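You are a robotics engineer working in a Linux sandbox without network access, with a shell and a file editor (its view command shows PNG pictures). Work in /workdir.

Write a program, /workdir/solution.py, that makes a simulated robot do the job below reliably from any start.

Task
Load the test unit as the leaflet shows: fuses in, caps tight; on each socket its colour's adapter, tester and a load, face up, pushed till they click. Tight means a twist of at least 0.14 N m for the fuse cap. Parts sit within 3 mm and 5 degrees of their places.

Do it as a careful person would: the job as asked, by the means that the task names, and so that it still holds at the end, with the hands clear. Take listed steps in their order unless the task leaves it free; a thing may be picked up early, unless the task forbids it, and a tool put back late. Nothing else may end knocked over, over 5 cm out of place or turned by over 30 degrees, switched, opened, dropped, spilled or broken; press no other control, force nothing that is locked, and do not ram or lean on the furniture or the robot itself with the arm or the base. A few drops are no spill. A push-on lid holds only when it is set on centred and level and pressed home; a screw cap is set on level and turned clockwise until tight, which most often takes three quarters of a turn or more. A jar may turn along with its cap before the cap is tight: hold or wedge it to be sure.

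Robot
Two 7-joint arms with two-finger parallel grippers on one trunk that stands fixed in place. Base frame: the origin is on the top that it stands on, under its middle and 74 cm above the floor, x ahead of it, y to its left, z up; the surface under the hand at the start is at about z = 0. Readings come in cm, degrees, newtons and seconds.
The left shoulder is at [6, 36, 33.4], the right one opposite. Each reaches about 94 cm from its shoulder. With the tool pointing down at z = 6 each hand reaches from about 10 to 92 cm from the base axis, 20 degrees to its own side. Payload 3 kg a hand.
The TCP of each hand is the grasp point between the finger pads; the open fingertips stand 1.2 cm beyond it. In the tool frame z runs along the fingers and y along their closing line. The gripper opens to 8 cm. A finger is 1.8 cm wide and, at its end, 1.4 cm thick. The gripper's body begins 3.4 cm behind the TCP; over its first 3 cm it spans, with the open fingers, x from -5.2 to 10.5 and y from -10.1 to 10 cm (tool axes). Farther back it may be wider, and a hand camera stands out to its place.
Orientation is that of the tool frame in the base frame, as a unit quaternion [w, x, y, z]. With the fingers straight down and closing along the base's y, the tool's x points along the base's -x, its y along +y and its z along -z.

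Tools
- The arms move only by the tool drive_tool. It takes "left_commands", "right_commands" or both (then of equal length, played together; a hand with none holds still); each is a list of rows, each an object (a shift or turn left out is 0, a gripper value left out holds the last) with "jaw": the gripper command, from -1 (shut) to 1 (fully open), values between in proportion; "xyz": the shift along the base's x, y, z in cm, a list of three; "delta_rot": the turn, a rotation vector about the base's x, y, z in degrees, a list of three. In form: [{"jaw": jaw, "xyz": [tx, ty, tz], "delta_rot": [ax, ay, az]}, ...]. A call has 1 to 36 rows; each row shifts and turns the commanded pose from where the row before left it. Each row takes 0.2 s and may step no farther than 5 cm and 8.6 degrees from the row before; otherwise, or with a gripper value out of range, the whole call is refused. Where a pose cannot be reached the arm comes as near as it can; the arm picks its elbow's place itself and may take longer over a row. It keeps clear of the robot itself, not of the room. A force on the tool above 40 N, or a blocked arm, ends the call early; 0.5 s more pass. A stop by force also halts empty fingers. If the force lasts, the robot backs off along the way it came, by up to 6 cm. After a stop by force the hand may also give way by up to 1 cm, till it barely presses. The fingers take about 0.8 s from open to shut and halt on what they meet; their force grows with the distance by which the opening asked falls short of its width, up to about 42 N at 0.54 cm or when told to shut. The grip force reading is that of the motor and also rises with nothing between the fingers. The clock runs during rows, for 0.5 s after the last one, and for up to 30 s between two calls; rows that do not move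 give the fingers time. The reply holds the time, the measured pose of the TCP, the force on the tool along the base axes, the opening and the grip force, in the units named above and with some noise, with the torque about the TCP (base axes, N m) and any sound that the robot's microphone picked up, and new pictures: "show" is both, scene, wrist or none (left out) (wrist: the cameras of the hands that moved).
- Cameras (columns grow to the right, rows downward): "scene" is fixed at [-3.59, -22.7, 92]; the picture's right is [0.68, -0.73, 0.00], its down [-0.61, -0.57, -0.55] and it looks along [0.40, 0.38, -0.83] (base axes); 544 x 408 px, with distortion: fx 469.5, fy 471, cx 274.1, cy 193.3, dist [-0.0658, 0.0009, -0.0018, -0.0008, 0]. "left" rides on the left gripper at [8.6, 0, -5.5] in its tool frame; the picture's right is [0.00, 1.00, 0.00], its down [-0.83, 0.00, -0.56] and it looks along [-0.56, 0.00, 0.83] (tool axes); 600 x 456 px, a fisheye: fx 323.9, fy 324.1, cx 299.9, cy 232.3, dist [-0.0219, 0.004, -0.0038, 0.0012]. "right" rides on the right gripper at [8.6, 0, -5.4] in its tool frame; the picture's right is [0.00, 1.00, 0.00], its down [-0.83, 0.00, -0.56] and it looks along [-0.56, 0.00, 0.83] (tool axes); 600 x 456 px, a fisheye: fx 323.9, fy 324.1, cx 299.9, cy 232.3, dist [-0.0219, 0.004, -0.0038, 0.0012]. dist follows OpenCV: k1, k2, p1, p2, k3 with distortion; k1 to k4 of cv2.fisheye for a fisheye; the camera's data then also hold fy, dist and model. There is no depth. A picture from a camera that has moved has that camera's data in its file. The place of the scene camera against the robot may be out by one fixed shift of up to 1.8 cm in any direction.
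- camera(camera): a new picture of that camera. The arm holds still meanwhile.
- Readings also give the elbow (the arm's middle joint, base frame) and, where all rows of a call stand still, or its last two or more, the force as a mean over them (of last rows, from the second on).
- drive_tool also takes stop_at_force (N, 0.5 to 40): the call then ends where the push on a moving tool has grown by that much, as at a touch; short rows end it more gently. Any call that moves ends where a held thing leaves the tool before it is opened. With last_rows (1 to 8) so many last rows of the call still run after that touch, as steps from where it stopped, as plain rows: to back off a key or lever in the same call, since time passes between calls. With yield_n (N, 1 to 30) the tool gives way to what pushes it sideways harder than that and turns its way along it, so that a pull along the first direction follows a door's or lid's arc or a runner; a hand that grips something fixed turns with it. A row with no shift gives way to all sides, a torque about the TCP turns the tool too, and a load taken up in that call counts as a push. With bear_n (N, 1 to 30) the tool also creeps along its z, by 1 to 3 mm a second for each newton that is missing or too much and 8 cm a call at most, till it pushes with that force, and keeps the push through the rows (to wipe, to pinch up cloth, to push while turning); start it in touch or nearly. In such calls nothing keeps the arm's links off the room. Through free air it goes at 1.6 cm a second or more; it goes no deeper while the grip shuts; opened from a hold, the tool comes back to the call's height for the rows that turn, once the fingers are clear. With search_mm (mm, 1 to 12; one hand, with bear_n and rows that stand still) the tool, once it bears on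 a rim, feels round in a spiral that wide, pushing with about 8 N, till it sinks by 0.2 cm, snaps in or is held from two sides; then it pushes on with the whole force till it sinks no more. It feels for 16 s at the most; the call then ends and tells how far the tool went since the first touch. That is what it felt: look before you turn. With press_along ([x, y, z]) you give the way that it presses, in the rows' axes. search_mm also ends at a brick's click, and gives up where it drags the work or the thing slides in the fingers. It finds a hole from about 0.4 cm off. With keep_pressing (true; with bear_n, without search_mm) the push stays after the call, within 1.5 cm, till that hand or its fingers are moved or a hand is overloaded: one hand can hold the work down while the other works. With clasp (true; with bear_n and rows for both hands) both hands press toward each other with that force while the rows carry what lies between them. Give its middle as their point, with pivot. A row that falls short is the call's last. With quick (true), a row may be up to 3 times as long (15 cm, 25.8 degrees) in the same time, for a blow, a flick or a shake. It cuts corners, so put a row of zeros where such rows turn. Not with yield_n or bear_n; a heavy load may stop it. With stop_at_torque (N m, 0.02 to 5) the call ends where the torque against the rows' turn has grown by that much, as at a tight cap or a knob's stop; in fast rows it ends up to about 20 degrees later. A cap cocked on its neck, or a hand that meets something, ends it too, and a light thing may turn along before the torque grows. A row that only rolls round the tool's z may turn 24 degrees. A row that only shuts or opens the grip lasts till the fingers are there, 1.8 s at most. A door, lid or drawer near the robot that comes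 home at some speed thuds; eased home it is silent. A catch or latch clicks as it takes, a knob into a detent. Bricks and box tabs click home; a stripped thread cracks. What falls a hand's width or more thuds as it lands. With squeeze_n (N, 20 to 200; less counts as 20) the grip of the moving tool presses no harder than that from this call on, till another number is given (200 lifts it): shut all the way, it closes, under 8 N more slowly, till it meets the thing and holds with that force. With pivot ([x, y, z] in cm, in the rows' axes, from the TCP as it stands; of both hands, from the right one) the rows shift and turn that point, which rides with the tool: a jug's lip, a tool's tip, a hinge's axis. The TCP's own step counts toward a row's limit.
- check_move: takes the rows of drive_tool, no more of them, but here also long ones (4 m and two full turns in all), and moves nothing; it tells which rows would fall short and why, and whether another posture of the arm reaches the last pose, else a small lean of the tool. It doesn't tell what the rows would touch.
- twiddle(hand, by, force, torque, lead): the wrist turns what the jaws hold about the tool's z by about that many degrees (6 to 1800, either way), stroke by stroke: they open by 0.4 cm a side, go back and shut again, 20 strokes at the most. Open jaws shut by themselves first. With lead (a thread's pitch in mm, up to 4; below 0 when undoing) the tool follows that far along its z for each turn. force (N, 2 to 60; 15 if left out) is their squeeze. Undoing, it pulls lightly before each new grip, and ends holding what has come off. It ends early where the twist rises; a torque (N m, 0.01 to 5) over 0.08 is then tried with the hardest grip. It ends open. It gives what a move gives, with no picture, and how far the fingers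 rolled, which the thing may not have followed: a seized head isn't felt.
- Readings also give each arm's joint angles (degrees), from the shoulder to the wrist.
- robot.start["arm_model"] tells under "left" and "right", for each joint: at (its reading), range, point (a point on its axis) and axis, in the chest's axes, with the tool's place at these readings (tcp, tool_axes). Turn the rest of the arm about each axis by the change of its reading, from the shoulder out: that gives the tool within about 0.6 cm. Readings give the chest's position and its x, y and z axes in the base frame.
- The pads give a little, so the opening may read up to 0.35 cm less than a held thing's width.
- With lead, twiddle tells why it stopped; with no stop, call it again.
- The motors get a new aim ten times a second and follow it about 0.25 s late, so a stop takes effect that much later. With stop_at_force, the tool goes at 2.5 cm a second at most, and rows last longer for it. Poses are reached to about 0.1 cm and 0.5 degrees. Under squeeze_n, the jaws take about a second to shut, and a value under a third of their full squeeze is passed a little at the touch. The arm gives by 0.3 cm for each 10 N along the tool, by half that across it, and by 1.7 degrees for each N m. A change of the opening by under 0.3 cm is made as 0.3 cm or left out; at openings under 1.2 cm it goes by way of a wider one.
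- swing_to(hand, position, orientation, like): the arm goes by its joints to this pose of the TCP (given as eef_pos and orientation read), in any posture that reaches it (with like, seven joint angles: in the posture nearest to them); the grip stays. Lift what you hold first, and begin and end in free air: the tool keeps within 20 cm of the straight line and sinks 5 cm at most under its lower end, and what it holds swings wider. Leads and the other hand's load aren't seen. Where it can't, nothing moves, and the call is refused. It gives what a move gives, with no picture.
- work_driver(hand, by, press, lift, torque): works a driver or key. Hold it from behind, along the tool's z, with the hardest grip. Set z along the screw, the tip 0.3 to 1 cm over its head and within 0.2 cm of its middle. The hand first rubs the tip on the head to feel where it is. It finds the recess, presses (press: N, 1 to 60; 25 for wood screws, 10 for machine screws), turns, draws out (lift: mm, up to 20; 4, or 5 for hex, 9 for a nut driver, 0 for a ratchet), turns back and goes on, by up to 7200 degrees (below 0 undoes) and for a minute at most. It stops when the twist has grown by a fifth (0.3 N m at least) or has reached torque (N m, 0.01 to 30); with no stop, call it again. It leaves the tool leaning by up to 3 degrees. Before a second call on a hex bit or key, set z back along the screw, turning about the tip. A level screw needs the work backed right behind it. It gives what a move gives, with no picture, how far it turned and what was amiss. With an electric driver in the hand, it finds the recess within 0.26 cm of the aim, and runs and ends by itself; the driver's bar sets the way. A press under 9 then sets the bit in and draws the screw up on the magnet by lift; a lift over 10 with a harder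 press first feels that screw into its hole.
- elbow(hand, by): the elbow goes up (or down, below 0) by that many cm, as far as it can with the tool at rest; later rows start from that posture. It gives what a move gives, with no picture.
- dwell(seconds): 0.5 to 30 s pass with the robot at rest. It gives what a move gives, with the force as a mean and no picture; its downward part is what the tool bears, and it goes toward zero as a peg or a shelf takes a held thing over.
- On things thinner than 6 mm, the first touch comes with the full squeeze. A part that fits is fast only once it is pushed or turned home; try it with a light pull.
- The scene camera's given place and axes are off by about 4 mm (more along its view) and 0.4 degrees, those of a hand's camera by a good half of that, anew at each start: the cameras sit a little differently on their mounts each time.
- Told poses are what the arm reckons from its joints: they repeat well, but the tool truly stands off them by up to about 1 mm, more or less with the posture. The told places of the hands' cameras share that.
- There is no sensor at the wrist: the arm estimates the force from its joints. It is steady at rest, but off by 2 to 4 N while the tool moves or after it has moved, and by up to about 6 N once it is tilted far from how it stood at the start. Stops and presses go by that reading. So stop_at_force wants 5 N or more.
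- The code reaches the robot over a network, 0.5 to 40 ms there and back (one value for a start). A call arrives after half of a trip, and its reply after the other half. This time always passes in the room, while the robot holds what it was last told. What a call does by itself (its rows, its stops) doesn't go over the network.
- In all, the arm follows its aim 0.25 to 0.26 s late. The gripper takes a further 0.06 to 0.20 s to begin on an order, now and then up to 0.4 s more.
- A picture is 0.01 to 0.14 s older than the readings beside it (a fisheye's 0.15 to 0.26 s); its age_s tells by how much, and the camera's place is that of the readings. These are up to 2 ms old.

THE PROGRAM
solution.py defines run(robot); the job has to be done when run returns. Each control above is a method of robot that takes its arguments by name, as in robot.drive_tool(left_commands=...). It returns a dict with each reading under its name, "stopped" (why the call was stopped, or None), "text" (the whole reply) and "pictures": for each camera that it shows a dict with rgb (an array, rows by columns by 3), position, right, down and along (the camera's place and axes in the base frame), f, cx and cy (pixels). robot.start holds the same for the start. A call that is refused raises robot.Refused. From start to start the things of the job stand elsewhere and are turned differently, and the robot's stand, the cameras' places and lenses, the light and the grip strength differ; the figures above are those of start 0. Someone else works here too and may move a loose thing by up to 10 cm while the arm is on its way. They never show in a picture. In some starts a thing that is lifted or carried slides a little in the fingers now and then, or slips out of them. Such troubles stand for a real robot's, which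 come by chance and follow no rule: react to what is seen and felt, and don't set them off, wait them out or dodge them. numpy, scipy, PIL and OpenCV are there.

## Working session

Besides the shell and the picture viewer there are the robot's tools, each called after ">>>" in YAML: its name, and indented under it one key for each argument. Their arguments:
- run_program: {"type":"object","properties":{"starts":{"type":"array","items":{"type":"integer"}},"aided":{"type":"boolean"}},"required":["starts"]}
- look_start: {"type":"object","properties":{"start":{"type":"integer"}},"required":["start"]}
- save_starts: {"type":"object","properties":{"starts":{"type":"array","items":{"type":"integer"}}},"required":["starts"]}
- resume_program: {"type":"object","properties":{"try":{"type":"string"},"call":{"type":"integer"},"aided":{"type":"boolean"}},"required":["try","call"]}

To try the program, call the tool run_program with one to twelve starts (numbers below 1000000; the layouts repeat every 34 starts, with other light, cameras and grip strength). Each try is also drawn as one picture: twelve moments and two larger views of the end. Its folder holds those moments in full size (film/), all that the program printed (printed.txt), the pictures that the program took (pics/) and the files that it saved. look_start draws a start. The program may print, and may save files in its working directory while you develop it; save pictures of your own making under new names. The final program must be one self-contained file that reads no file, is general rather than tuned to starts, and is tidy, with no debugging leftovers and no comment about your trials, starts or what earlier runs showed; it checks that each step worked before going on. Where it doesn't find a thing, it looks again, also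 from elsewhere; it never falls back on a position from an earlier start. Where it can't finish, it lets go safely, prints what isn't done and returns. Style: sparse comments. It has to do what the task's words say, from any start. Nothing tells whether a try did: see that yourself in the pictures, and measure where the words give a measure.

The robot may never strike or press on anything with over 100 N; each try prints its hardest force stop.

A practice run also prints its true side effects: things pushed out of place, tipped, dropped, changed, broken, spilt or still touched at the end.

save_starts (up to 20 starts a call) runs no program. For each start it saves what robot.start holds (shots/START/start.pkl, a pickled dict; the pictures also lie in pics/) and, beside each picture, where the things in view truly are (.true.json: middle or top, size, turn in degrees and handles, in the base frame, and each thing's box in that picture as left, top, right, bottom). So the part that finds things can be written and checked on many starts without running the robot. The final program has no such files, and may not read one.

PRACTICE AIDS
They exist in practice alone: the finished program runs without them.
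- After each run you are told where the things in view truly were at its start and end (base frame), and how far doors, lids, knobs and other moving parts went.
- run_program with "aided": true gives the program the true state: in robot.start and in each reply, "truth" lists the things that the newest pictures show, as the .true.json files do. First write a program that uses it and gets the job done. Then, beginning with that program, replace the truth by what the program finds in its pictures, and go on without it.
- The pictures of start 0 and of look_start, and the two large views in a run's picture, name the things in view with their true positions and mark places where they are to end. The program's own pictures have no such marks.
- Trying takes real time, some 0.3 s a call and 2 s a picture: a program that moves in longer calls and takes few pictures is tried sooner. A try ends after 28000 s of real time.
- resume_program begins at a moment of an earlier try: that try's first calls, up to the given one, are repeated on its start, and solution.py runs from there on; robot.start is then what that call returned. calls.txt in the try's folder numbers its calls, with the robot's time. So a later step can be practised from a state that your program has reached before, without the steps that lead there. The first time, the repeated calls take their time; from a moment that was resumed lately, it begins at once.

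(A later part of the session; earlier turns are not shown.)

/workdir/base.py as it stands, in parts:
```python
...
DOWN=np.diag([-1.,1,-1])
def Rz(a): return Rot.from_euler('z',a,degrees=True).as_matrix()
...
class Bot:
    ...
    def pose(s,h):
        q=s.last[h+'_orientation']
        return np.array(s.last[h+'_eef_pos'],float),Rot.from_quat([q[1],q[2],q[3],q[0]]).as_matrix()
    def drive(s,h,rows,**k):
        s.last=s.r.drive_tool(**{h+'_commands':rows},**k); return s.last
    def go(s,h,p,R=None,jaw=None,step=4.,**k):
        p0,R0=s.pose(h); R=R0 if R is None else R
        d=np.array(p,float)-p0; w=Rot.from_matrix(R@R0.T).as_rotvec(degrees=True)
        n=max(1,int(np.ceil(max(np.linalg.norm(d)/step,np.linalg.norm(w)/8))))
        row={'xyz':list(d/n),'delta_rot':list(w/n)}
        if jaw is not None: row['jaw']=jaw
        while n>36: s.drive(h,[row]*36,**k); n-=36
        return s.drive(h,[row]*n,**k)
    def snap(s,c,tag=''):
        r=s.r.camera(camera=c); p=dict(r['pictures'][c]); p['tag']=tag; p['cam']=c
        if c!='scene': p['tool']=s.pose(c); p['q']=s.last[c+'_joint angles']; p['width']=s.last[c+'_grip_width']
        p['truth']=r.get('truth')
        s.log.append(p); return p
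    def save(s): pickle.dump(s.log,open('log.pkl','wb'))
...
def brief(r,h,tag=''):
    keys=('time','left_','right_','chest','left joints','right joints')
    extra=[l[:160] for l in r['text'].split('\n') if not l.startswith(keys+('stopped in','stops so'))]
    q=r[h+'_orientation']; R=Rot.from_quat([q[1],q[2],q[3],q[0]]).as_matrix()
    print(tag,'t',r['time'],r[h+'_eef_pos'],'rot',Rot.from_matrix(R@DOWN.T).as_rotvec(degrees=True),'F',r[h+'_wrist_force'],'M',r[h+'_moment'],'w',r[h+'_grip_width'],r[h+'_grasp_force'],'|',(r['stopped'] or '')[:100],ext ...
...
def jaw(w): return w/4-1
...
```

>>> resume_program:
  try: "011_start0"
  call: 195
  aided: true

```text
start 0: the program ran to its end; ended at 277 s after 107 calls; force stops 0; side effects: none; picture: runs/012_start0/film.png
truly, at the start (base frame, cm): cartridge fuse middle [43.7, 33.0, 1.9], turned 73.0 degrees; cartridge fuse middle [39.8, 3.7, 1.9], turned 166.0 degrees; cartridge fuse middle [36.3, 21.1, 1.9], turned -79.0 degrees; cartridge fuse middle [14.0, -1.0, 1.9], turned -179.0 degrees; power adapter middle [38.0, 39.8, 1.6], turned -85.0 degrees; usb tester middle [23.4, -12.2, 0.8], turned -78.0 degrees; load resistor middle [32.0, 10.0, 1.0], turned -114.0 degrees; fuse cap middle [18.2, 20.8, 1.4], turned -49.0 degrees; power adapter middle [28.6, 40.0, 1.6], turned -94.0 degrees; usb tester middle [22.1, 1.3, 0.8], turned -91.0 degrees; load resistor middle [37.0, -9.4, 1.0], turned -114.0 degrees; fuse cap middle [43.2, 20.6, 1.4], turned -102.0 degrees; power adapter middle [38.4, 47.0, 1.6], turned -87.0 degrees; usb tester middle [37.1, -2.0, 0.8], turned -93.0 degrees; load resistor middle [39.8, 11.8, 1.0], turned -117.0 degrees; fuse cap middle [38.9, 58.0, 1.4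], turned 112.0 degrees
truly, at the end (base frame, cm): cartridge fuse middle [43.7, 33.0, 1.9], turned 73.0 degrees; cartridge fuse middle [39.8, 3.7, 1.9], turned 166.0 degrees; cartridge fuse middle [14.0, -1.0, 1.9], turned -179.0 degrees; power adapter middle [38.0, 39.8, 1.6], turned -85.0 degrees; usb tester middle [23.4, -12.2, 0.8], turned -78.0 degrees; load resistor middle [32.0, 10.0, 1.0], turned -114.0 degrees; fuse cap middle [18.2, 20.8, 1.4], turned -49.0 degrees; power adapter middle [28.6, 40.0, 1.6], turned -94.0 degrees; usb tester middle [22.1, 1.3, 0.8], turned -91.0 degrees; load resistor middle [37.0, -9.4, 1.0], turned -114.0 degrees; fuse cap middle [49.7, 23.8, 7.2], turned -98.0 degrees; power adapter middle [38.4, 47.0, 1.6], turned -87.0 degrees; usb tester middle [37.1, -2.0, 0.8], turned -93.0 degrees; load resistor middle [39.8, 11.8, 1.0], turned -117.0 degrees; fuse cap middle [38.9, 58.0, 1.4], turned 112.0 degrees; power adapter middle [29.3, 46.8, 1.6], turned -94.0 degrees
.6 |  []
turn ([49.7, 23.8, 7.2], -79.0, 0) t 261.7 [49.75, 23.73, 8.78] rot [  0.    -0.12 -30.02] F [-0.6, -4.6, 0.6] M [-0.04, 0.03, 0.1] w 2.71 20.0 |  []
turn ([49.7, 23.8, 7.2], -82.0, 0) t 262.4 [49.71, 23.75, 8.78] rot [ -0.12  -0.12 -35.64] F [-1.4, -4.0, 0.6] M [0.06, -0.1, 0.21] w 2.69 19.5 |  []
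open t 263.3 [49.74, 23.87, 8.77] rot [ -0.23  -0.12 -36.22] F [-2.0, -0.9, 0.0] M [0.04, -0.22, 0.05] w 3.79 0.1 |  []
back t 265.8 [49.73, 23.77, 8.72] rot [ 0.23  0.35 36.47] F [0.1, 0.7, 0.7] M [-0.16, 0.04, 0.03] w 3.79 0.0 |  []
[17.2, 13.1, -1.4, 145.7, 0.8, 21.7, 51.6] [20.59, 31.7, 62.31]
shut t 267.4 [49.75, 23.74, 8.72] rot [ 0.23  0.35 36.11] F [0.2, 0.3, 0.6] M [-0.16, 0.03, 0.02] w 2.74 20.8 |  []
turn ([49.7, 23.8, 7.2], -87.0, 0) t 268.1 [49.75, 23.74, 8.72] rot [ 0.23  0.35 30.38] F [-1.0, 0.2, 0.9] M [-0.19, -0.04, 0.04] w 2.74 20.6 |  []
turn ([49.7, 23.8, 7.2], -87.0, 0) t 268.8 [49.76, 23.73, 8.72] rot [ 0.12  0.35 24.35] F [-1.4, 0.1, 0.9] M [-0.14, -0.04, 0.02] w 2.71 19.8 |  []
turn ([49.7, 23.8, 7.2], -87.0, 0) t 269.6 [49.77, 23.73, 8.72] rot [ 0.12  0.23 18.3 ] F [-0.7, -0.9, -0.6] M [0.0, -0.04, 0.2] w 2.69 18.3 |  []
turn ([49.7, 23.8, 7.2], -92.0, 0) t 270.3 [49.77, 23.73, 8.71] rot [ 0.23  0.23 12.63] F [-1.0, -0.3, 0.0] M [0.01, 0.02, 0.33] w 2.69 17.9 |  []
turn ([49.7, 23.8, 7.2], -98.0, 0) t 271.0 [49.77, 23.72, 8.71] rot [0.23 0.23 6.77] F [-0.6, -0.3, 0.5] M [-0.06, -0.08, 0.37] w 2.69 18.5 |  []
turn ([49.7, 23.8, 7.2], -99.0, 0) t 271.7 [49.81, 23.71, 8.72] rot [0.11 0.11 0.8 ] F [3.8, -2.3, 0.5] M [-0.06, -0.02, 0.38] w 2.71 19.6 |  []
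turn ([49.7, 23.8, 7.2], -99.0, 0) t 272.5 [49.68, 23.74, 8.73] rot [ 0.34  0.23 -5.5 ] F [-0.1, -0.3, 0.3] M [0.15, -0.04, 0.2] w 2.74 20.5 |  []
turn ([49.7, 23.8, 7.2], -99.0, 0) t 273.2 [49.68, 23.74, 8.73] rot [  0.23   0.23 -11.36] F [0.1, -0.6, -0.2] M [0.04, 0.0, 0.13] w 2.74 20.7 |  []
turn ([49.7, 23.8, 7.2], -98.0, 0) t 273.9 [49.68, 23.74, 8.73] rot [  0.23   0.12 -17.83] F [-0.5, 0.6, 0.1] M [-0.05, -0.03, 0.03] w 2.71 19.3 |  []
turn ([49.7, 23.8, 7.2], -99.0, 0) t 274.6 [49.71, 23.74, 8.73] rot [  0.23   0.   -23.43] F [1.3, -1.7, -0.3] M [0.04, 0.01, 0.25] w 2.69 18.4 |  []
turn ([49.7, 23.8, 7.2], -99.0, 0) t 275.4 [49.7, 23.74, 8.73] rot [  0.12   0.12 -29.32] F [-0.4, -0.7, 0.3] M [0.0, -0.01, 0.3] w 2.71 19.7 |  []
turn ([49.7, 23.8, 7.2], -99.0, 0) t 276.1 [49.71, 23.74, 8.73] rot [  0.     0.12 -35.38] F [-0.6, -1.6, 1.2] M [0.08, 0.07, 0.17] w 2.74 20.3 |  []
```

```bash
cd /workdir && cut -c1-165 runs/012_start0/printed.txt | tail -52
```

```text
turn ([49.7, 23.8, 7.3], 75.0, 0) t 233.0 [49.71, 23.72, 8.74] rot [  0.12   0.   -18.06] F [-1.5, 3.7, -0.2] M [-0.04, -0.11, 0.09] w 2.74 20.3 |  []
turn ([49.7, 23.8, 7.3], 69.0, 0) t 233.7 [49.72, 23.72, 8.73] rot [  0.12   0.12 -23.77] F [-2.8, 3.5, 0.7] M [-0.03, -0.19, 0.0] w 2.74 19.8 |  []
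turn ([49.7, 23.8, 7.3], 63.0, 0) t 234.4 [49.71, 23.72, 8.73] rot [  0.12   0.   -29.91] F [-2.4, 2.0, 1.1] M [0.21, -0.2, 0.16] w 2.74 20.3 |  []
turn ([49.7, 23.8, 7.3], 57.0, 0) t 235.2 [49.72, 23.72, 8.73] rot [  0.12   0.   -36.11] F [-2.5, 2.6, 0.8] M [0.07, -0.17, 0.14] w 2.74 19.9 |  []
open t 236.1 [49.79, 23.64, 8.84] rot [  0.12   0.   -36.11] F [-1.2, -0.3, 0.5] M [-0.05, -0.18, 0.02] w 3.84 0.0 |  []
back t 238.6 [49.7, 23.77, 8.68] rot [-0.12  0.   36.22] F [-1.4, -0.1, -0.4] M [0.05, -0.11, 0.1] w 3.84 0.1 |  []
[16.9, 13.1, -1.2, 146.1, 0.9, 20.8, 51.1] [20.6, 31.71, 62.3]
shut t 240.2 [49.71, 23.76, 8.68] rot [-0.12  0.   36.22] F [-1.2, -0.3, -0.3] M [0.06, -0.1, 0.11] w 2.71 20.0 |  []
turn ([49.7, 23.8, 7.3], 51.0, 0) t 240.9 [49.72, 23.76, 8.68] rot [ 0.    0.12 30.27] F [-1.7, -0.6, -0.7] M [-0.01, -0.29, 0.12] w 2.71 20.1 |  []
turn ([49.7, 23.8, 7.3], 45.0, 0) t 241.6 [49.72, 23.76, 8.67] rot [ 0.    0.12 24.13] F [-0.1, -0.7, -0.4] M [-0.01, -0.09, 0.08] w 2.71 19.9 |  []
turn ([49.7, 23.8, 7.3], 39.0, 0) t 242.3 [49.72, 23.76, 8.67] rot [ 0.    0.12 18.3 ] F [-0.3, -0.6, -0.7] M [0.04, -0.1, 0.1] w 2.71 20.5 |  []
turn ([49.7, 23.8, 7.3], 33.0, 0) t 243.1 [49.72, 23.75, 8.67] rot [ 0.    0.11 11.93] F [-0.8, -0.5, 0.2] M [-0.09, -0.2, 0.14] w 2.71 20.7 |  []
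turn ([49.7, 23.8, 7.3], 27.0, 0) t 243.8 [49.72, 23.75, 8.67] rot [0.   0.11 5.96] F [-1.3, -0.3, -0.1] M [0.1, -0.1, 0.04] w 2.71 20.4 |  []
turn ([49.7, 23.8, 7.3], 21.0, 0) t 244.5 [49.72, 23.75, 8.66] rot [0.   0.11 0.23] F [-0.8, -1.8, 1.0] M [0.13, -0.14, 0.01] w 2.71 20.5 |  []
turn ([49.7, 23.8, 7.3], 15.0, 0) t 245.2 [49.72, 23.75, 8.66] rot [ 0.    0.11 -6.07] F [0.1, -0.8, 2.0] M [0.15, 0.01, 0.01] w 2.71 20.3 |  []
turn ([49.7, 23.8, 7.3], 9.0, 0) t 246.0 [49.72, 23.75, 8.66] rot [  0.     0.11 -11.93] F [-0.9, -2.1, 2.4] M [0.13, -0.09, 0.04] w 2.71 20.6 |  []
turn ([49.7, 23.8, 7.3], 3.0, 0) t 246.7 [49.72, 23.74, 8.66] rot [  0.     0.12 -17.83] F [-1.2, -0.4, 2.2] M [0.11, -0.16, 0.07] w 2.71 19.6 |  []
turn ([49.7, 23.8, 7.3], -3.0, 0) t 247.4 [49.72, 23.74, 8.66] rot [  0.     0.12 -23.9 ] F [-0.6, -0.6, 0.9] M [0.08, -0.04, -0.02] w 2.71 19.8 |  []
turn ([49.7, 23.8, 7.3], -9.0, 0) t 248.2 [49.72, 23.74, 8.65] rot [ -0.12  -0.12 -30.02] F [-1.3, -0.6, -0.1] M [0.05, -0.1, -0.05] w 2.71 20.6 |  []
turn ([49.7, 23.8, 7.3], -15.0, 0) t 248.9 [49.71, 23.74, 8.65] rot [ -0.12  -0.12 -35.89] F [-1.1, 0.1, 0.0] M [-0.05, -0.09, 0.02] w 2.71 20.4 |  []
open t 249.8 [49.71, 23.73, 8.65] rot [ -0.12  -0.12 -35.89] F [-1.1, -0.5, 0.1] M [-0.08, -0.09, 0.02] w 3.82 0.0 |  []
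back t 252.1 [49.68, 23.85, 8.79] rot [ 0.12  0.   36.22] F [0.0, -0.1, -0.6] M [0.07, 0.07, 0.04] w 3.82 0.1 |  []
[17.0, 12.8, -1.3, 146.1, 0.7, 21.1, 51.2] [20.49, 31.79, 62.41]
shut t 253.7 [49.74, 23.78, 8.8] rot [-0.12 -0.12 36.11] F [1.9, -2.2, -1.0] M [0.03, 0.14, -0.01] w 2.71 20.3 |  []
turn ([49.7, 23.8, 7.3], -21.0, 0) t 254.4 [49.75, 23.78, 8.8] rot [ 0.   -0.12 30.13] F [1.4, -2.9, -0.5] M [0.14, 0.03, -0.03] w 2.71 20.1 |  []
turn ([49.7, 23.8, 7.3], -27.0, 0) t 255.1 [49.75, 23.77, 8.8] rot [ 0.23  0.   24.13] F [1.6, -2.1, -0.4] M [0.1, 0.03, 0.0] w 2.71 20.2 |  []
turn ([49.7, 23.8, 7.3], -33.0, 0) t 255.8 [49.76, 23.77, 8.8] rot [ 0.23 -0.12 17.83] F [1.2, -1.8, 0.0] M [0.13, -0.03, 0.0] w 2.71 20.4 |  []
turn ([49.7, 23.8, 7.3], -38.0, 0) t 256.6 [49.76, 23.76, 8.79] rot [ 0.34 -0.11 12.06] F [1.6, -2.2, 0.7] M [0.12, -0.12, -0.01] w 2.71 20.1 |  []
turn ([49.7, 23.8, 7.3], -44.0, 0) t 257.3 [49.76, 23.76, 8.79] rot [ 0.34 -0.11  6.07] F [2.0, -2.6, 0.3] M [0.06, 0.04, 0.07] w 2.71 20.2 |  []
turn ([49.7, 23.8, 7.3], -50.0, 0) t 258.0 [49.76, 23.75, 8.79] rot [ 0.34 -0.11 -0.11] F [3.0, -2.2, -0.6] M [0.0, 0.05, 0.04] w 2.71 20.0 |  []
turn ([49.7, 23.8, 7.3], -56.0, 0) t 258.8 [49.76, 23.75, 8.79] rot [ 0.23  0.   -5.96] F [2.8, -2.1, -0.1] M [0.0, 0.11, 0.0] w 2.71 20.3 |  []
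turn ([49.7, 23.8, 7.2], -62.0, 0) t 259.5 [49.76, 23.74, 8.79] rot [  0.11   0.   -11.93] F [1.6, -3.0, 0.7] M [-0.15, 0.09, -0.05] w 2.71 19.9 |  []
turn ([49.7, 23.8, 7.2], -68.0, 0) t 260.2 [49.76, 23.73, 8.78] rot [  0.12  -0.12 -17.95] F [2.9, -2.5, 0.5] M [0.01, 0.16, 0.08] w 2.71 20.3 |  []
turn ([49.7, 23.8, 7.2], -74.0, 0) t 260.9 [49.76, 23.73, 8.78] rot [  0.12  -0.12 -23.9 ] F [-0.1, -5.8, 1.1] M [-0.09, 0.12, 0.09] w 2.71 19.6 |  []
turn ([49.7, 23.8, 7.2], -79.0, 0) t 261.7 [49.75, 23.73, 8.78] rot [  0.    -0.12 -30.02] F [-0.6, -4.6, 0.6] M [-0.04, 0.03, 0.1] w 2.71 20.0 |  []
turn ([49.7, 23.8, 7.2], -82.0, 0) t 262.4 [49.71, 23.75, 8.78] rot [ -0.12  -0.12 -35.64] F [-1.4, -4.0, 0.6] M [0.06, -0.1, 0.21] w 2.69 19.5 |  []
open t 263.3 [49.74, 23.87, 8.77] rot [ -0.23  -0.12 -36.22] F [-2.0, -0.9, 0.0] M [0.04, -0.22, 0.05] w 3.79 0.1 |  []
back t 265.8 [49.73, 23.77, 8.72] rot [ 0.23  0.35 36.47] F [0.1, 0.7, 0.7] M [-0.16, 0.04, 0.03] w 3.79 0.0 |  []
[17.2, 13.1, -1.4, 145.7, 0.8, 21.7, 51.6] [20.59, 31.7, 62.31]
shut t 267.4 [49.75, 23.74, 8.72] rot [ 0.23  0.35 36.11] F [0.2, 0.3, 0.6] M [-0.16, 0.03, 0.02] w 2.74 20.8 |  []
turn ([49.7, 23.8, 7.2], -87.0, 0) t 268.1 [49.75, 23.74, 8.72] rot [ 0.23  0.35 30.38] F [-1.0, 0.2, 0.9] M [-0.19, -0.04, 0.04] w 2.74 20.6 |  []
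turn ([49.7, 23.8, 7.2], -87.0, 0) t 268.8 [49.76, 23.73, 8.72] rot [ 0.12  0.35 24.35] F [-1.4, 0.1, 0.9] M [-0.14, -0.04, 0.02] w 2.71 19.8 |  []
turn ([49.7, 23.8, 7.2], -87.0, 0) t 269.6 [49.77, 23.73, 8.72] rot [ 0.12  0.23 18.3 ] F [-0.7, -0.9, -0.6] M [0.0, -0.04, 0.2] w 2.69 18.3 |  []
turn ([49.7, 23.8, 7.2], -92.0, 0) t 270.3 [49.77, 23.73, 8.71] rot [ 0.23  0.23 12.63] F [-1.0, -0.3, 0.0] M [0.01, 0.02, 0.33] w 2.69 17.9 |  []
turn ([49.7, 23.8, 7.2], -98.0, 0) t 271.0 [49.77, 23.72, 8.71] rot [0.23 0.23 6.77] F [-0.6, -0.3, 0.5] M [-0.06, -0.08, 0.37] w 2.69 18.5 |  []
turn ([49.7, 23.8, 7.2], -99.0, 0) t 271.7 [49.81, 23.71, 8.72] rot [0.11 0.11 0.8 ] F [3.8, -2.3, 0.5] M [-0.06, -0.02, 0.38] w 2.71 19.6 |  []
turn ([49.7, 23.8, 7.2], -99.0, 0) t 272.5 [49.68, 23.74, 8.73] rot [ 0.34  0.23 -5.5 ] F [-0.1, -0.3, 0.3] M [0.15, -0.04, 0.2] w 2.74 20.5 |  []
turn ([49.7, 23.8, 7.2], -99.0, 0) t 273.2 [49.68, 23.74, 8.73] rot [  0.23   0.23 -11.36] F [0.1, -0.6, -0.2] M [0.04, 0.0, 0.13] w 2.74 20.7 |  []
turn ([49.7, 23.8, 7.2], -98.0, 0) t 273.9 [49.68, 23.74, 8.73] rot [  0.23   0.12 -17.83] F [-0.5, 0.6, 0.1] M [-0.05, -0.03, 0.03] w 2.71 19.3 |  []
turn ([49.7, 23.8, 7.2], -99.0, 0) t 274.6 [49.71, 23.74, 8.73] rot [  0.23   0.   -23.43] F [1.3, -1.7, -0.3] M [0.04, 0.01, 0.25] w 2.69 18.4 |  []
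turn ([49.7, 23.8, 7.2], -99.0, 0) t 275.4 [49.7, 23.74, 8.73] rot [  0.12   0.12 -29.32] F [-0.4, -0.7, 0.3] M [0.0, -0.01, 0.3] w 2.71 19.7 |  []
turn ([49.7, 23.8, 7.2], -99.0, 0) t 276.1 [49.71, 23.74, 8.73] rot [  0.     0.12 -35.38] F [-0.6, -1.6, 1.2] M [0.08, 0.07, 0.17] w 2.74 20.3 |  []
```

```bash
cd /workdir && cut -c1-165 runs/012_start0/printed.txt | grep -v ^turn; cut -c1-165 runs/012_start0/printed.txt | head -20; python3 -c "
import pickle
s=pickle.load(open('shots/0/start.pkl','rb'));print(s['arm_model']['left']['range'])"
```

```text
open t 178.9 [49.55, 23.81, 8.79] rot [  0.12   0.23 -35.75] F [-1.3, -1.3, 0.2] M [0.22, -0.14, 0.12] w 3.79 0.1 |  []
back t 181.2 [49.97, 23.31, 8.8] rot [ 0.23 -0.35 35.53] F [0.6, 1.0, 1.2] M [-0.08, -0.01, -0.08] w 3.82 0.3 |  []
[17.1, 13.3, -0.9, 145.4, -0.5, 21.2, 52.2] [20.6, 31.61, 62.3]
shut t 182.8 [49.68, 23.68, 8.73] rot [ 0.58  0.   35.75] F [-7.5, 11.1, 1.5] M [0.21, -0.03, 0.01] w 2.74 20.0 |  []
open t 193.0 [49.72, 23.7, 8.71] rot [  0.12   0.12 -36.22] F [-0.1, -0.4, 0.5] M [0.03, -0.07, 0.15] w 3.84 0.1 |  []
back t 195.6 [50.0, 23.34, 8.75] rot [ 0.   -0.7  35.64] F [-0.7, 1.1, -0.8] M [-0.23, 0.02, 0.05] w 3.84 0.1 |  []
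[17.4, 13.3, -1.2, 145.7, -0.3, 20.4, 52.2] [20.71, 31.6, 62.31]
shut t 197.5 [49.73, 23.76, 8.72] rot [ 0.47 -0.47 35.75] F [-8.3, 12.2, 1.4] M [0.09, -0.17, 0.07] w 2.71 20.9 |  []
open t 207.6 [49.74, 23.72, 8.7] rot [ -0.47  -0.35 -36.11] F [0.2, -1.4, 0.0] M [0.12, -0.04, 0.09] w 3.82 0.0 |  []
back t 210.1 [49.98, 23.42, 8.77] rot [ 0.47 -0.23 35.64] F [-1.3, -0.7, -0.5] M [0.0, -0.15, -0.01] w 3.82 0.0 |  []
[17.5, 13.4, -1.4, 145.3, -0.5, 21.3, 52.3] [20.7, 31.61, 62.19]
shut t 211.8 [49.79, 23.77, 8.73] rot [ 0.47  0.12 35.89] F [-5.5, 9.4, 0.9] M [0.2, -0.14, 0.02] w 2.71 20.5 |  []
open t 222.1 [49.88, 23.58, 8.71] rot [  0.12  -0.12 -36.25] F [-0.5, 0.5, 0.2] M [-0.16, -0.13, 0.05] w 3.79 0.0 |  []
back t 224.7 [49.83, 23.68, 8.81] rot [ 0.   -0.12 36.  ] F [-0.4, -0.6, 0.0] M [0.09, -0.02, 0.06] w 3.79 0.1 |  []
[16.9, 13.1, -1.1, 145.8, 0.6, 21.0, 51.4] [20.6, 31.7, 62.31]
shut t 226.2 [49.71, 23.73, 8.75] rot [ 0.12  0.   36.22] F [-2.3, 1.6, 1.7] M [0.09, 0.0, 0.04] w 2.74 20.4 |  []
open t 236.1 [49.79, 23.64, 8.84] rot [  0.12   0.   -36.11] F [-1.2, -0.3, 0.5] M [-0.05, -0.18, 0.02] w 3.84 0.0 |  []
back t 238.6 [49.7, 23.77, 8.68] rot [-0.12  0.   36.22] F [-1.4, -0.1, -0.4] M [0.05, -0.11, 0.1] w 3.84 0.1 |  []
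[16.9, 13.1, -1.2, 146.1, 0.9, 20.8, 51.1] [20.6, 31.71, 62.3]
shut t 240.2 [49.71, 23.76, 8.68] rot [-0.12  0.   36.22] F [-1.2, -0.3, -0.3] M [0.06, -0.1, 0.11] w 2.71 20.0 |  []
open t 249.8 [49.71, 23.73, 8.65] rot [ -0.12  -0.12 -35.89] F [-1.1, -0.5, 0.1] M [-0.08, -0.09, 0.02] w 3.82 0.0 |  []
back t 252.1 [49.68, 23.85, 8.79] rot [ 0.12  0.   36.22] F [0.0, -0.1, -0.6] M [0.07, 0.07, 0.04] w 3.82 0.1 |  []
[17.0, 12.8, -1.3, 146.1, 0.7, 21.1, 51.2] [20.49, 31.79, 62.41]
shut t 253.7 [49.74, 23.78, 8.8] rot [-0.12 -0.12 36.11] F [1.9, -2.2, -1.0] M [0.03, 0.14, -0.01] w 2.71 20.3 |  []
open t 263.3 [49.74, 23.87, 8.77] rot [ -0.23  -0.12 -36.22] F [-2.0, -0.9, 0.0] M [0.04, -0.22, 0.05] w 3.79 0.1 |  []
back t 265.8 [49.73, 23.77, 8.72] rot [ 0.23  0.35 36.47] F [0.1, 0.7, 0.7] M [-0.16, 0.04, 0.03] w 3.79 0.0 |  []
[17.2, 13.1, -1.4, 145.7, 0.8, 21.7, 51.6] [20.59, 31.7, 62.31]
shut t 267.4 [49.75, 23.74, 8.72] rot [ 0.23  0.35 36.11] F [0.2, 0.3, 0.6] M [-0.16, 0.03, 0.02] w 2.74 20.8 |  []
open t 178.9 [49.55, 23.81, 8.79] rot [  0.12   0.23 -35.75] F [-1.3, -1.3, 0.2] M [0.22, -0.14, 0.12] w 3.79 0.1 |  []
back t 181.2 [49.97, 23.31, 8.8] rot [ 0.23 -0.35 35.53] F [0.6, 1.0, 1.2] M [-0.08, -0.01, -0.08] w 3.82 0.3 |  []
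[17.1, 13.3, -0.9, 145.4, -0.5, 21.2, 52.2] [20.6, 31.61, 62.3]
shut t 182.8 [49.68, 23.68, 8.73] rot [ 0.58  0.   35.75] F [-7.5, 11.1, 1.5] M [0.21, -0.03, 0.01] w 2.74 20.0 |  []
turn ([49.7, 23.8, 7.4], -27.0, 0) t 183.5 [49.68, 23.68, 8.73] rot [ 0.58 -0.12 29.66] F [-7.6, 12.2, 2.3] M [0.15, -0.1, 0.06] w 2.74 20.3 |  []
turn ([49.7, 23.8, 7.4], -33.0, 0) t 184.2 [49.68, 23.68, 8.73] rot [ 0.58  0.   23.65] F [-10.1, 13.4, 2.3] M [0.28, -0.21, 0.1] w 2.74 20.0 |  []
turn ([49.7, 23.8, 7.4], -38.0, 0) t 185.1 [49.68, 23.68, 8.73] rot [ 0.58 -0.12 17.95] F [-9.9, 14.1, 3.1] M [-0.02, 0.01, 0.13] w 2.74 20.0 |  []
turn ([49.7, 23.8, 7.4], -44.0, 0) t 185.8 [49.69, 23.69, 8.73] rot [ 0.46  0.11 11.82] F [-10.6, 13.5, 2.3] M [0.27, -0.18, 0.01] w 2.74 20.1 |  []
turn ([49.7, 23.8, 7.4], -51.0, 0) t 186.5 [49.69, 23.69, 8.73] rot [ 0.34 -0.11  5.73] F [-10.0, 15.0, 1.3] M [-0.04, -0.07, 0.07] w 2.74 20.3 |  []
turn ([49.7, 23.8, 7.4], -57.0, 0) t 187.2 [49.69, 23.7, 8.72] rot [ 0.34  0.   -0.23] F [-10.3, 15.3, 1.3] M [0.06, -0.06, -0.04] w 2.74 20.2 |  []
turn ([49.7, 23.8, 7.4], -63.0, 0) t 188.0 [49.69, 23.7, 8.72] rot [ 0.34  0.23 -6.19] F [-9.5, 15.2, 2.9] M [0.02, 0.14, 0.11] w 2.74 20.2 |  []
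turn ([49.7, 23.8, 7.4], -69.0, 0) t 188.7 [49.69, 23.7, 8.72] rot [  0.23   0.   -12.29] F [-10.1, 15.8, 1.7] M [0.06, 0.04, 0.05] w 2.74 19.5 |  []
turn ([49.7, 23.8, 7.4], -75.0, 0) t 189.4 [49.7, 23.7, 8.72] rot [  0.23   0.12 -18.19] F [-10.5, 13.2, 1.9] M [0.27, -0.18, 0.06] w 2.74 19.9 |  []
turn ([49.7, 23.8, 7.4], -81.0, 0) t 190.1 [49.71, 23.7, 8.72] rot [  0.     0.12 -24.37] F [-10.6, 13.1, 1.7] M [0.26, -0.09, 0.0] w 2.74 19.9 |  []
turn ([49.7, 23.8, 7.4], -87.0, 0) t 191.0 [49.71, 23.7, 8.71] rot [  0.12   0.   -30.27] F [-7.7, 11.2, 1.3] M [0.18, 0.0, 0.09] w 2.74 19.7 |  []
turn ([49.7, 23.8, 7.4], -93.0, 0) t 191.7 [49.72, 23.69, 8.71] rot [  0.12   0.12 -36.22] F [-8.2, 11.9, 1.5] M [0.18, -0.05, 0.14] w 2.74 19.6 |  []
open t 193.0 [49.72, 23.7, 8.71] rot [  0.12   0.12 -36.22] F [-0.1, -0.4, 0.5] M [0.03, -0.07, 0.15] w 3.84 0.1 |  []
back t 195.6 [50.0, 23.34, 8.75] rot [ 0.   -0.7  35.64] F [-0.7, 1.1, -0.8] M [-0.23, 0.02, 0.05] w 3.84 0.1 |  []
[17.4, 13.3, -1.2, 145.7, -0.3, 20.4, 52.2] [20.71, 31.6, 62.31]
shut t 197.5 [49.73, 23.76, 8.72] rot [ 0.47 -0.47 35.75] F [-8.3, 12.2, 1.4] M [0.09, -0.17, 0.07] w 2.71 20.9 |  []
[[-164.0, 164.0], [-99.0, 99.0], [-164.0, 164.0], [6.0, 174.0], [-164.0, 164.0], [-33.0, 179.0], [-209.0, 119.0]]
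```

```bash
cd /workdir && cat > solution.py <<'E'
import sys,os; sys.path.insert(0,'/workdir')
from base import *
def run(robot):
    b=Bot(robot); h='left'
    def trc(r):
        for t in r['truth']:
            if t['name']=='fuse cap' and t['centre'][2]>5: return (t['centre'],t['yaw'],t['tilt'])
    p0=np.array([49.72,23.76,8.7])
    for k in range(3):
        r=robot.twiddle(hand=h,by=1200,force=20,torque=.25,lead=1.5); b.last=r; brief(r,h,'tw %s'%(trc(r),)); print(r['text'][-700:])
        p,R=b.pose(h); b.go(h,p,DOWN)
        if 'twist' in r['text']: break
    b.snap(h)
    b.go(h,b.pose(h)[0],Rz(36)@DOWN)
    brief(b.drive(h,[{'jaw':-1}],squeeze_n=200),h,'shut')
    for j in range(34):
        r=b.drive(h,[{'delta_rot':[0,0,-2]},{},{}]); brief(r,h,'turn %s'%(trc(r),))
    b.drive(h,[{'jaw':jaw(3.8)}]); b.snap(h)
    b.save()
E
```

```text
(no output)
```

>>> resume_program:
  try: "009_start0"
  call: 59
  aided: true

```text
start 0: the program ran to its end; ended at 116 s after 43 calls; force stops 1, the hardest at 40 N; side effects: none; picture: runs/013_start0/film.png
truly, at the start (base frame, cm): cartridge fuse middle [43.7, 33.0, 1.9], turned 73.0 degrees; cartridge fuse middle [39.8, 3.7, 1.9], turned 166.0 degrees; cartridge fuse middle [36.3, 21.1, 1.9], turned -79.0 degrees; cartridge fuse middle [14.0, -1.0, 1.9], turned -179.0 degrees; power adapter middle [38.0, 39.8, 1.6], turned -85.0 degrees; usb tester middle [23.4, -12.2, 0.8], turned -78.0 degrees; load resistor middle [32.0, 10.0, 1.0], turned -114.0 degrees; fuse cap middle [18.2, 20.8, 1.4], turned -49.0 degrees; power adapter middle [28.6, 40.0, 1.6], turned -94.0 degrees; usb tester middle [22.1, 1.3, 0.8], turned -91.0 degrees; load resistor middle [37.0, -9.4, 1.0],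 turned -114.0 degrees; fuse cap middle [43.2, 20.6, 1.4], turned -102.0 degrees; power adapter middle [38.4, 47.0, 1.6], turned -87.0 degrees; usb tester middle [37.1, -2.0, 0.8], turned -93.0 degrees; load resistor middle [39.8, 11.8, 1.0], turned -117.0 degrees; fuse cap middle [38.9, 58.0, 1.4], turned 112.0 degrees
truly, at the end (base frame, cm): cartridge fuse middle [43.7, 33.0, 1.9], turned 73.0 degrees; cartridge fuse middle [39.8, 3.7, 1.9], turned 166.0 degrees; cartridge fuse middle [14.0, -1.0, 1.9], turned -179.0 degrees; power adapter middle [38.0, 39.8, 1.6], turned -85.0 degrees; usb tester middle [23.4, -12.2, 0.8], turned -78.0 degrees; load resistor middle [32.0, 10.0, 1.0], turned -114.0 degrees; fuse cap middle [18.2, 20.8, 1.4], turned -49.0 degrees; power adapter middle [28.6, 40.0, 1.6], turned -94.0 degrees; usb tester middle [22.1, 1.3, 0.8], turned -91.0 degrees; load resistor middle [37.0, -9.4, 1.0], turned -114.0 degrees; fuse cap middle [49.7, 23.8, 7.6], turned 118.0 degrees; power adapter middle [38.4, 47.0, 1.6], turned -87.0 degrees; usb tester middle [37.1, -2.0, 0.8], turned -93.0 degrees; load resistor middle [39.8, 11.8, 1.0], turned -117.0 degrees; fuse cap middle [38.9, 58.0, 1.4], turned 112.0 degrees; power adapter middle [29.3, 46.8, 1.6], turned -94.0 degrees
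, 23.73, 8.67] rot [ 0.11 -0.23  0.11] F [-1.2, -0.9, 1.2] M [0.05, -0.2, -0.03] w 2.71 41.7 |  []
turn ([49.7, 23.8, 7.6], 148.0, 0) t 97.9 [49.68, 23.73, 8.67] rot [ 0.11 -0.23 -2.18] F [-0.9, 0.0, 1.0] M [0.03, -0.14, -0.01] w 2.71 42.2 |  []
turn ([49.7, 23.8, 7.6], 146.0, 0) t 99.0 [49.68, 23.73, 8.67] rot [ 0.11 -0.23 -4.36] F [-1.0, 0.2, 0.9] M [-0.13, -0.16, -0.02] w 2.71 41.9 |  []
turn ([49.7, 23.8, 7.6], 144.0, 0) t 100.1 [49.68, 23.73, 8.67] rot [ 0.11 -0.23 -5.96] F [-1.2, 0.0, 0.7] M [-0.16, -0.23, -0.06] w 2.71 42.3 |  []
turn ([49.7, 23.8, 7.6], 142.0, 0) t 101.2 [49.68, 23.73, 8.67] rot [ 0.11 -0.23 -8.26] F [-1.3, -0.4, 0.3] M [-0.13, -0.34, 0.0] w 2.71 42.2 |  []
turn ([49.7, 23.8, 7.6], 140.0, 0) t 102.4 [49.68, 23.73, 8.67] rot [  0.11  -0.23 -10.33] F [-1.6, 0.5, 0.4] M [-0.2, -0.36, 0.03] w 2.71 42.3 |  []
turn ([49.7, 23.8, 7.6], 138.0, 0) t 103.5 [49.68, 23.73, 8.67] rot [  0.11  -0.23 -12.06] F [-1.4, 0.4, 0.4] M [-0.09, -0.24, 0.01] w 2.71 42.2 |  []
turn ([49.7, 23.8, 7.6], 136.0, 0) t 104.6 [49.68, 23.73, 8.67] rot [  0.11  -0.23 -13.89] F [-0.6, 0.8, 0.5] M [-0.22, -0.17, -0.04] w 2.71 41.9 |  []
turn ([49.7, 23.8, 7.6], 134.0, 0) t 105.8 [49.68, 23.73, 8.67] rot [  0.11  -0.23 -16.1 ] F [-0.6, 0.4, 0.0] M [-0.27, -0.17, 0.07] w 2.71 42.5 |  []
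turn ([49.7, 23.8, 7.6], 132.0, 0) t 106.9 [49.68, 23.74, 8.66] rot [  0.12  -0.23 -18.06] F [-0.2, 0.3, -0.3] M [-0.23, -0.07, 0.06] w 2.71 42.5 |  []
turn ([49.7, 23.8, 7.6], 130.0, 0) t 108.0 [49.68, 23.74, 8.66] rot [  0.12  -0.23 -19.92] F [0.3, 0.0, -0.4] M [-0.14, -0.04, 0.04] w 2.71 41.5 |  []
turn ([49.7, 23.8, 7.6], 128.0, 0) t 109.1 [49.68, 23.74, 8.66] rot [  0.12  -0.23 -22.26] F [0.7, -0.1, -0.4] M [-0.04, 0.02, 0.04] w 2.71 41.9 |  []
turn ([49.7, 23.8, 7.6], 126.0, 0) t 110.3 [49.68, 23.74, 8.66] rot [  0.12  -0.23 -23.9 ] F [0.7, -0.2, 0.5] M [-0.05, 0.03, 0.06] w 2.71 42.0 |  []
turn ([49.7, 23.8, 7.6], 124.0, 0) t 111.4 [49.68, 23.74, 8.66] rot [  0.    -0.23 -26.13] F [0.5, -1.0, 0.5] M [0.03, 0.07, 0.08] w 2.71 41.6 |  []
turn ([49.7, 23.8, 7.6], 122.0, 0) t 112.5 [49.68, 23.74, 8.66] rot [  0.    -0.23 -27.88] F [-0.1, -1.3, 0.5] M [0.11, 0.03, 0.13] w 2.71 42.0 |  []
turn ([49.7, 23.8, 7.6], 120.0, 0) t 113.7 [49.68, 23.74, 8.66] rot [  0.    -0.23 -30.16] F [-0.6, -1.2, 0.9] M [0.08, -0.13, 0.03] w 2.71 42.2 |  []
turn ([49.7, 23.8, 7.6], 118.0, 0) t 114.8 [49.68, 23.74, 8.66] rot [  0.    -0.23 -31.94] F [-0.7, -0.5, 0.5] M [-0.06, -0.1, 0.08] w 2.71 42.1 |  []
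```

```bash
cd /workdir && cut -c1-400 runs/013_start0/printed.txt | cut -c1-330
```

```text
tw ([49.7, 23.8, 7.7], -173.0, 0) t 54.5 [49.68, 23.73, 8.72] rot [  0.73  -0.24 -71.77] F [-2.0, -1.2, 1.7] M [0.0, -0.09, 0.0] w 2.71 20.7 | the force on the tool passed its limit at 40 N (the readings are from after the stop); the commanded ['stopped: the force on the tool passed its limit at 40 N (the readings are from after
.7
left_joint angles: [-5.7, 13.9, 19.2, 146.0, -14.2, 20.9, -45.6]
left_elbow: [21.41, 34.8, 62.2]
right_eef_pos: [34.98, -30.03, 34.96]
right_orientation: [0.0, 0.0, 1.0, 0.0]
right_wrist_force: [0.6, 0.0, 0.0]
right_moment: [-0.13, 0.07, -0.1]
right_grip_width: 7.99
right_grasp_force: 0.0
right_joint angles: [-1.8, -49.5, 11.6, 157.6, 9.3, 71.5, 2.8]
right_elbow: [-12.7, -33.8, 60.09]
chest position: [-0.01, -0.01, 33.38]
chest axes: [[1.0, 0.0, 0.0], [0.0, 1.0, 0.0], [0.0, 0.0, 1.0]]
stops so far: 1, the hardest at 40 N
stopped: the force on the tool passed its limit at 40 N (the readings are from after the stop); the commanded pose is now the measured one
fingers rolled: 63.0
strokes: 2
tw ([49.7, 23.8, 7.7], -174.0, 0) t 71.4 [49.69, 23.69, 8.72] rot [  0.12  -0.86 -70.78] F [-0.8, 0.3, 0.2] M [-0.03, -0.12, 0.01] w 4.2 0.1 | the twist at the wrist rose to the torque asked for ['fingers rolled: 64.0', 'strokes: 3', 'stopped: the twist at the wrist rose to the torque asked for']
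t_grip_width: 4.2
left_grasp_force: 0.1
left_joint angles: [-5.6, 13.9, 19.1, 146.2, -12.4, 20.3, -46.2]
left_elbow: [21.29, 34.79, 62.19]
right_eef_pos: [34.98, -30.03, 34.96]
right_orientation: [0.0, 0.0, 1.0, 0.0]
right_wrist_force: [0.8, 0.0, 0.0]
right_mean force: [0.68, -0.06, -0.04]
right_moment: [-0.12, 0.07, -0.1]
right_grip_width: 7.99
right_grasp_force: 0.0
right_joint angles: [-1.8, -49.5, 11.6, 157.6, 9.3, 71.5, 2.8]
right_elbow: [-12.7, -33.8, 60.09]
chest position: [-0.01, -0.01, 33.38]
chest axes: [[1.0, 0.0, 0.0], [0.0, 1.0, 0.0], [0.0, 0.0, 1.0]]
stops so far: 1, the hardest at 40 N
fingers rolled: 64.0
strokes: 3
stopped: the twist at the wrist rose to the torque asked for
shut t 76.4 [49.7, 23.73, 8.7] rot [ 0.12  0.   35.75] F [-2.1, 2.0, 0.1] M [0.0, -0.06, 0.01] w 2.71 41.8 |  []
turn ([49.7, 23.8, 7.7], -176.0, 0) t 77.6 [49.69, 23.73, 8.7] rot [ 0.23  0.   33.83] F [-0.8, 0.7, -0.1] M [-0.06, -0.07, 0.02] w 2.71 41.7 |  []
turn ([49.7, 23.8, 7.7], -178.0, 0) t 78.7 [49.69, 23.73, 8.69] rot [ 0.12  0.   32.05] F [-1.0, 0.2, -0.1] M [0.02, -0.01, 0.05] w 2.71 42.2 |  []
turn ([49.7, 23.8, 7.6], -180.0, 0) t 79.8 [49.69, 23.73, 8.69] rot [ 0.12  0.   29.91] F [-0.9, -0.4, 0.3] M [-0.01, -0.03, 0.07] w 2.71 42.1 |  []
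turn ([49.7, 23.8, 7.6], 178.0, 0) t 80.9 [49.69, 23.73, 8.69] rot [ 0.12  0.   28.13] F [-0.7, -0.9, 1.2] M [0.04, -0.07, 0.11] w 2.71 42.1 |  []
turn ([49.7, 23.8, 7.6], 176.0, 0) t 82.1 [49.69, 23.73, 8.69] rot [ 0.12  0.   25.77] F [-0.3, -1.2, 1.0] M [0.0, 0.07, 0.07] w 2.71 42.7 |  []
turn ([49.7, 23.8, 7.6], 174.0, 0) t 83.2 [49.69, 23.73, 8.69] rot [ 0.12  0.   24.01] F [-0.2, -0.9, 0.6] M [0.03, 0.08, 0.09] w 2.71 41.8 |  []
turn ([49.7, 23.8, 7.6], 172.0, 0) t 84.3 [49.69, 23.73, 8.69] rot [ 0.12  0.   22.15] F [0.2, -1.0, 1.0] M [0.11, 0.01, 0.11] w 2.71 42.2 |  []
turn ([49.7, 23.8, 7.6], 170.0, 0) t 85.5 [49.69, 23.73, 8.69] rot [ 0.12  0.   19.81] F [0.0, -0.9, 0.5] M [0.11, 0.0, 0.06] w 2.71 41.8 |  []
turn ([49.7, 23.8, 7.6], 168.0, 0) t 86.6 [49.69, 23.73, 8.69] rot [ 0.12  0.   18.06] F [-0.5, -0.8, 0.5] M [0.04, -0.09, 0.04] w 2.71 42.3 |  []
turn ([49.7, 23.8, 7.6], 166.0, 0) t 87.7 [49.69, 23.73, 8.69] rot [ 0.11  0.   16.21] F [-0.8, -0.5, 0.4] M [-0.08, -0.14, 0.04] w 2.71 41.3 |  []
turn ([49.7, 23.8, 7.6], 164.0, 0) t 88.8 [49.69, 23.73, 8.69] rot [ 0.11  0.   13.78] F [-0.8, -1.2, 1.1] M [0.05, -0.22, -0.01] w 2.71 42.1 |  []
turn ([49.7, 23.8, 7.6], 162.0, 0) t 90.0 [49.68, 23.73, 8.68] rot [ 0.11  0.   11.71] F [-1.5, -1.5, 1.6] M [0.14, -0.2, -0.02] w 2.71 42.3 |  []
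turn ([49.7, 23.8, 7.6], 160.0, 0) t 91.1 [49.68, 23.73, 8.68] rot [ 0.11  0.   10.21] F [-0.9, -1.7, 1.4] M [0.18, -0.17, -0.04] w 2.71 41.9 |  []
turn ([49.7, 23.8, 7.6], 158.0, 0) t 92.2 [49.68, 23.73, 8.67] rot [0.11 0.   8.15] F [-0.2, -1.3, 1.3] M [0.11, -0.03, -0.01] w 2.71 42.2 |  []
turn ([49.7, 23.8, 7.6], 156.0, 0) t 93.3 [49.68, 23.73, 8.67] rot [ 0.   -0.23  5.84] F [-0.7, -0.9, 0.8] M [0.1, -0.16, 0.06] w 2.71 42.0 |  []
turn ([49.7, 23.8, 7.6], 154.0, 0) t 94.5 [49.68, 23.73, 8.67] rot [ 0.11 -0.23  3.67] F [-0.5, -1.1, 1.1] M [0.01, -0.11, 0.12] w 2.71 42.0 |  []
turn ([49.7, 23.8, 7.6], 152.0, 0) t 95.6 [49.68, 23.73, 8.67] rot [ 0.11 -0.23  1.95] F [-0.9, -0.7, 1.7] M [-0.08, -0.13, 0.04] w 2.71 42.4 |  []
turn ([49.7, 23.8, 7.6], 150.0, 0) t 96.7 [49.68, 23.73, 8.67] rot [ 0.11 -0.23  0.11] F [-1.2, -0.9, 1.2] M [0.05, -0.2, -0.03] w 2.71 41.7 |  []
turn ([49.7, 23.8, 7.6], 148.0, 0) t 97.9 [49.68, 23.73, 8.67] rot [ 0.11 -0.23 -2.18] F [-0.9, 0.0, 1.0] M [0.03, -0.14, -0.01] w 2.71 42.2 |  []
turn ([49.7, 23.8, 7.6], 146.0, 0) t 99.0 [49.68, 23.73, 8.67] rot [ 0.11 -0.23 -4.36] F [-1.0, 0.2, 0.9] M [-0.13, -0.16, -0.02] w 2.71 41.9 |  []
turn ([49.7, 23.8, 7.6], 144.0, 0) t 100.1 [49.68, 23.73, 8.67] rot [ 0.11 -0.23 -5.96] F [-1.2, 0.0, 0.7] M [-0.16, -0.23, -0.06] w 2.71 42.3 |  []
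turn ([49.7, 23.8, 7.6], 142.0, 0) t 101.2 [49.68, 23.73, 8.67] rot [ 0.11 -0.23 -8.26] F [-1.3, -0.4, 0.3] M [-0.13, -0.34, 0.0] w 2.71 42.2 |  []
turn ([49.7, 23.8, 7.6], 140.0, 0) t 102.4 [49.68, 23.73, 8.67] rot [  0.11  -0.23 -10.33] F [-1.6, 0.5, 0.4] M [-0.2, -0.36, 0.03] w 2.71 42.3 |  []
turn ([49.7, 23.8, 7.6], 138.0, 0) t 103.5 [49.68, 23.73, 8.67] rot [  0.11  -0.23 -12.06] F [-1.4, 0.4, 0.4] M [-0.09, -0.24, 0.01] w 2.71 42.2 |  []
turn ([49.7, 23.8, 7.6], 136.0, 0) t 104.6 [49.68, 23.73, 8.67] rot [  0.11  -0.23 -13.89] F [-0.6, 0.8, 0.5] M [-0.22, -0.17, -0.04] w 2.71 41.9 |  []
turn ([49.7, 23.8, 7.6], 134.0, 0) t 105.8 [49.68, 23.73, 8.67] rot [  0.11  -0.23 -16.1 ] F [-0.6, 0.4, 0.0] M [-0.27, -0.17, 0.07] w 2.71 42.5 |  []
turn ([49.7, 23.8, 7.6], 132.0, 0) t 106.9 [49.68, 23.74, 8.66] rot [  0.12  -0.23 -18.06] F [-0.2, 0.3, -0.3] M [-0.23, -0.07, 0.06] w 2.71 42.5 |  []
turn ([49.7, 23.8, 7.6], 130.0, 0) t 108.0 [49.68, 23.74, 8.66] rot [  0.12  -0.23 -19.92] F [0.3, 0.0, -0.4] M [-0.14, -0.04, 0.04] w 2.71 41.5 |  []
turn ([49.7, 23.8, 7.6], 128.0, 0) t 109.1 [49.68, 23.74, 8.66] rot [  0.12  -0.23 -22.26] F [0.7, -0.1, -0.4] M [-0.04, 0.02, 0.04] w 2.71 41.9 |  []
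turn ([49.7, 23.8, 7.6], 126.0, 0) t 110.3 [49.68, 23.74, 8.66] rot [  0.12  -0.23 -23.9 ] F [0.7, -0.2, 0.5] M [-0.05, 0.03, 0.06] w 2.71 42.0 |  []
turn ([49.7, 23.8, 7.6], 124.0, 0) t 111.4 [49.68, 23.74, 8.66] rot [  0.    -0.23 -26.13] F [0.5, -1.0, 0.5] M [0.03, 0.07, 0.08] w 2.71 41.6 |  []
turn ([49.7, 23.8, 7.6], 122.0, 0) t 112.5 [49.68, 23.74, 8.66] rot [  0.    -0.23 -27.88] F [-0.1, -1.3, 0.5] M [0.11, 0.03, 0.13] w 2.71 42.0 |  []
turn ([49.7, 23.8, 7.6], 120.0, 0) t 113.7 [49.68, 23.74, 8.66] rot [  0.    -0.23 -30.16] F [-0.6, -1.2, 0.9] M [0.08, -0.13, 0.03] w 2.71 42.2 |  []
turn ([49.7, 23.8, 7.6], 118.0, 0) t 114.8 [49.68, 23.74, 8.66] rot [  0.    -0.23 -31.94] F [-0.7, -0.5, 0.5] M [-0.06, -0.1, 0.08] w 2.71 42.1 |  []
```

```bash
cd /workdir && tail -3 runs/012_start0/calls.txt && cat > solution.py <<'E'
import sys,os; sys.path.insert(0,'/workdir')
from base import *
def run(robot):
    b=Bot(robot); h='left'
    def trc(r):
        for t in r['truth']:
            if t['name']=='fuse cap' and t['centre'][2]>5: return (t['centre'],t['yaw'],t['tilt'])
    b.drive(h,[{'jaw':jaw(3.8)}])
    for k in range(2):
        b.drive(h,[{'delta_rot':[0,0,12]}]*6)
        brief(b.drive(h,[{'jaw':-1}],squeeze_n=200),h,'shut')
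        for j in range(24):
            r=b.drive(h,[{'delta_rot':[0,0,-3]},{},{}]); brief(r,h,'turn %s'%(trc(r),))
        b.drive(h,[{'jaw':jaw(3.8)}])
    b.snap(h)
    b.save()
E
```

```text
300 276.1 s drive_tool
301 277.0 s drive_tool
302 277.0 s camera
```

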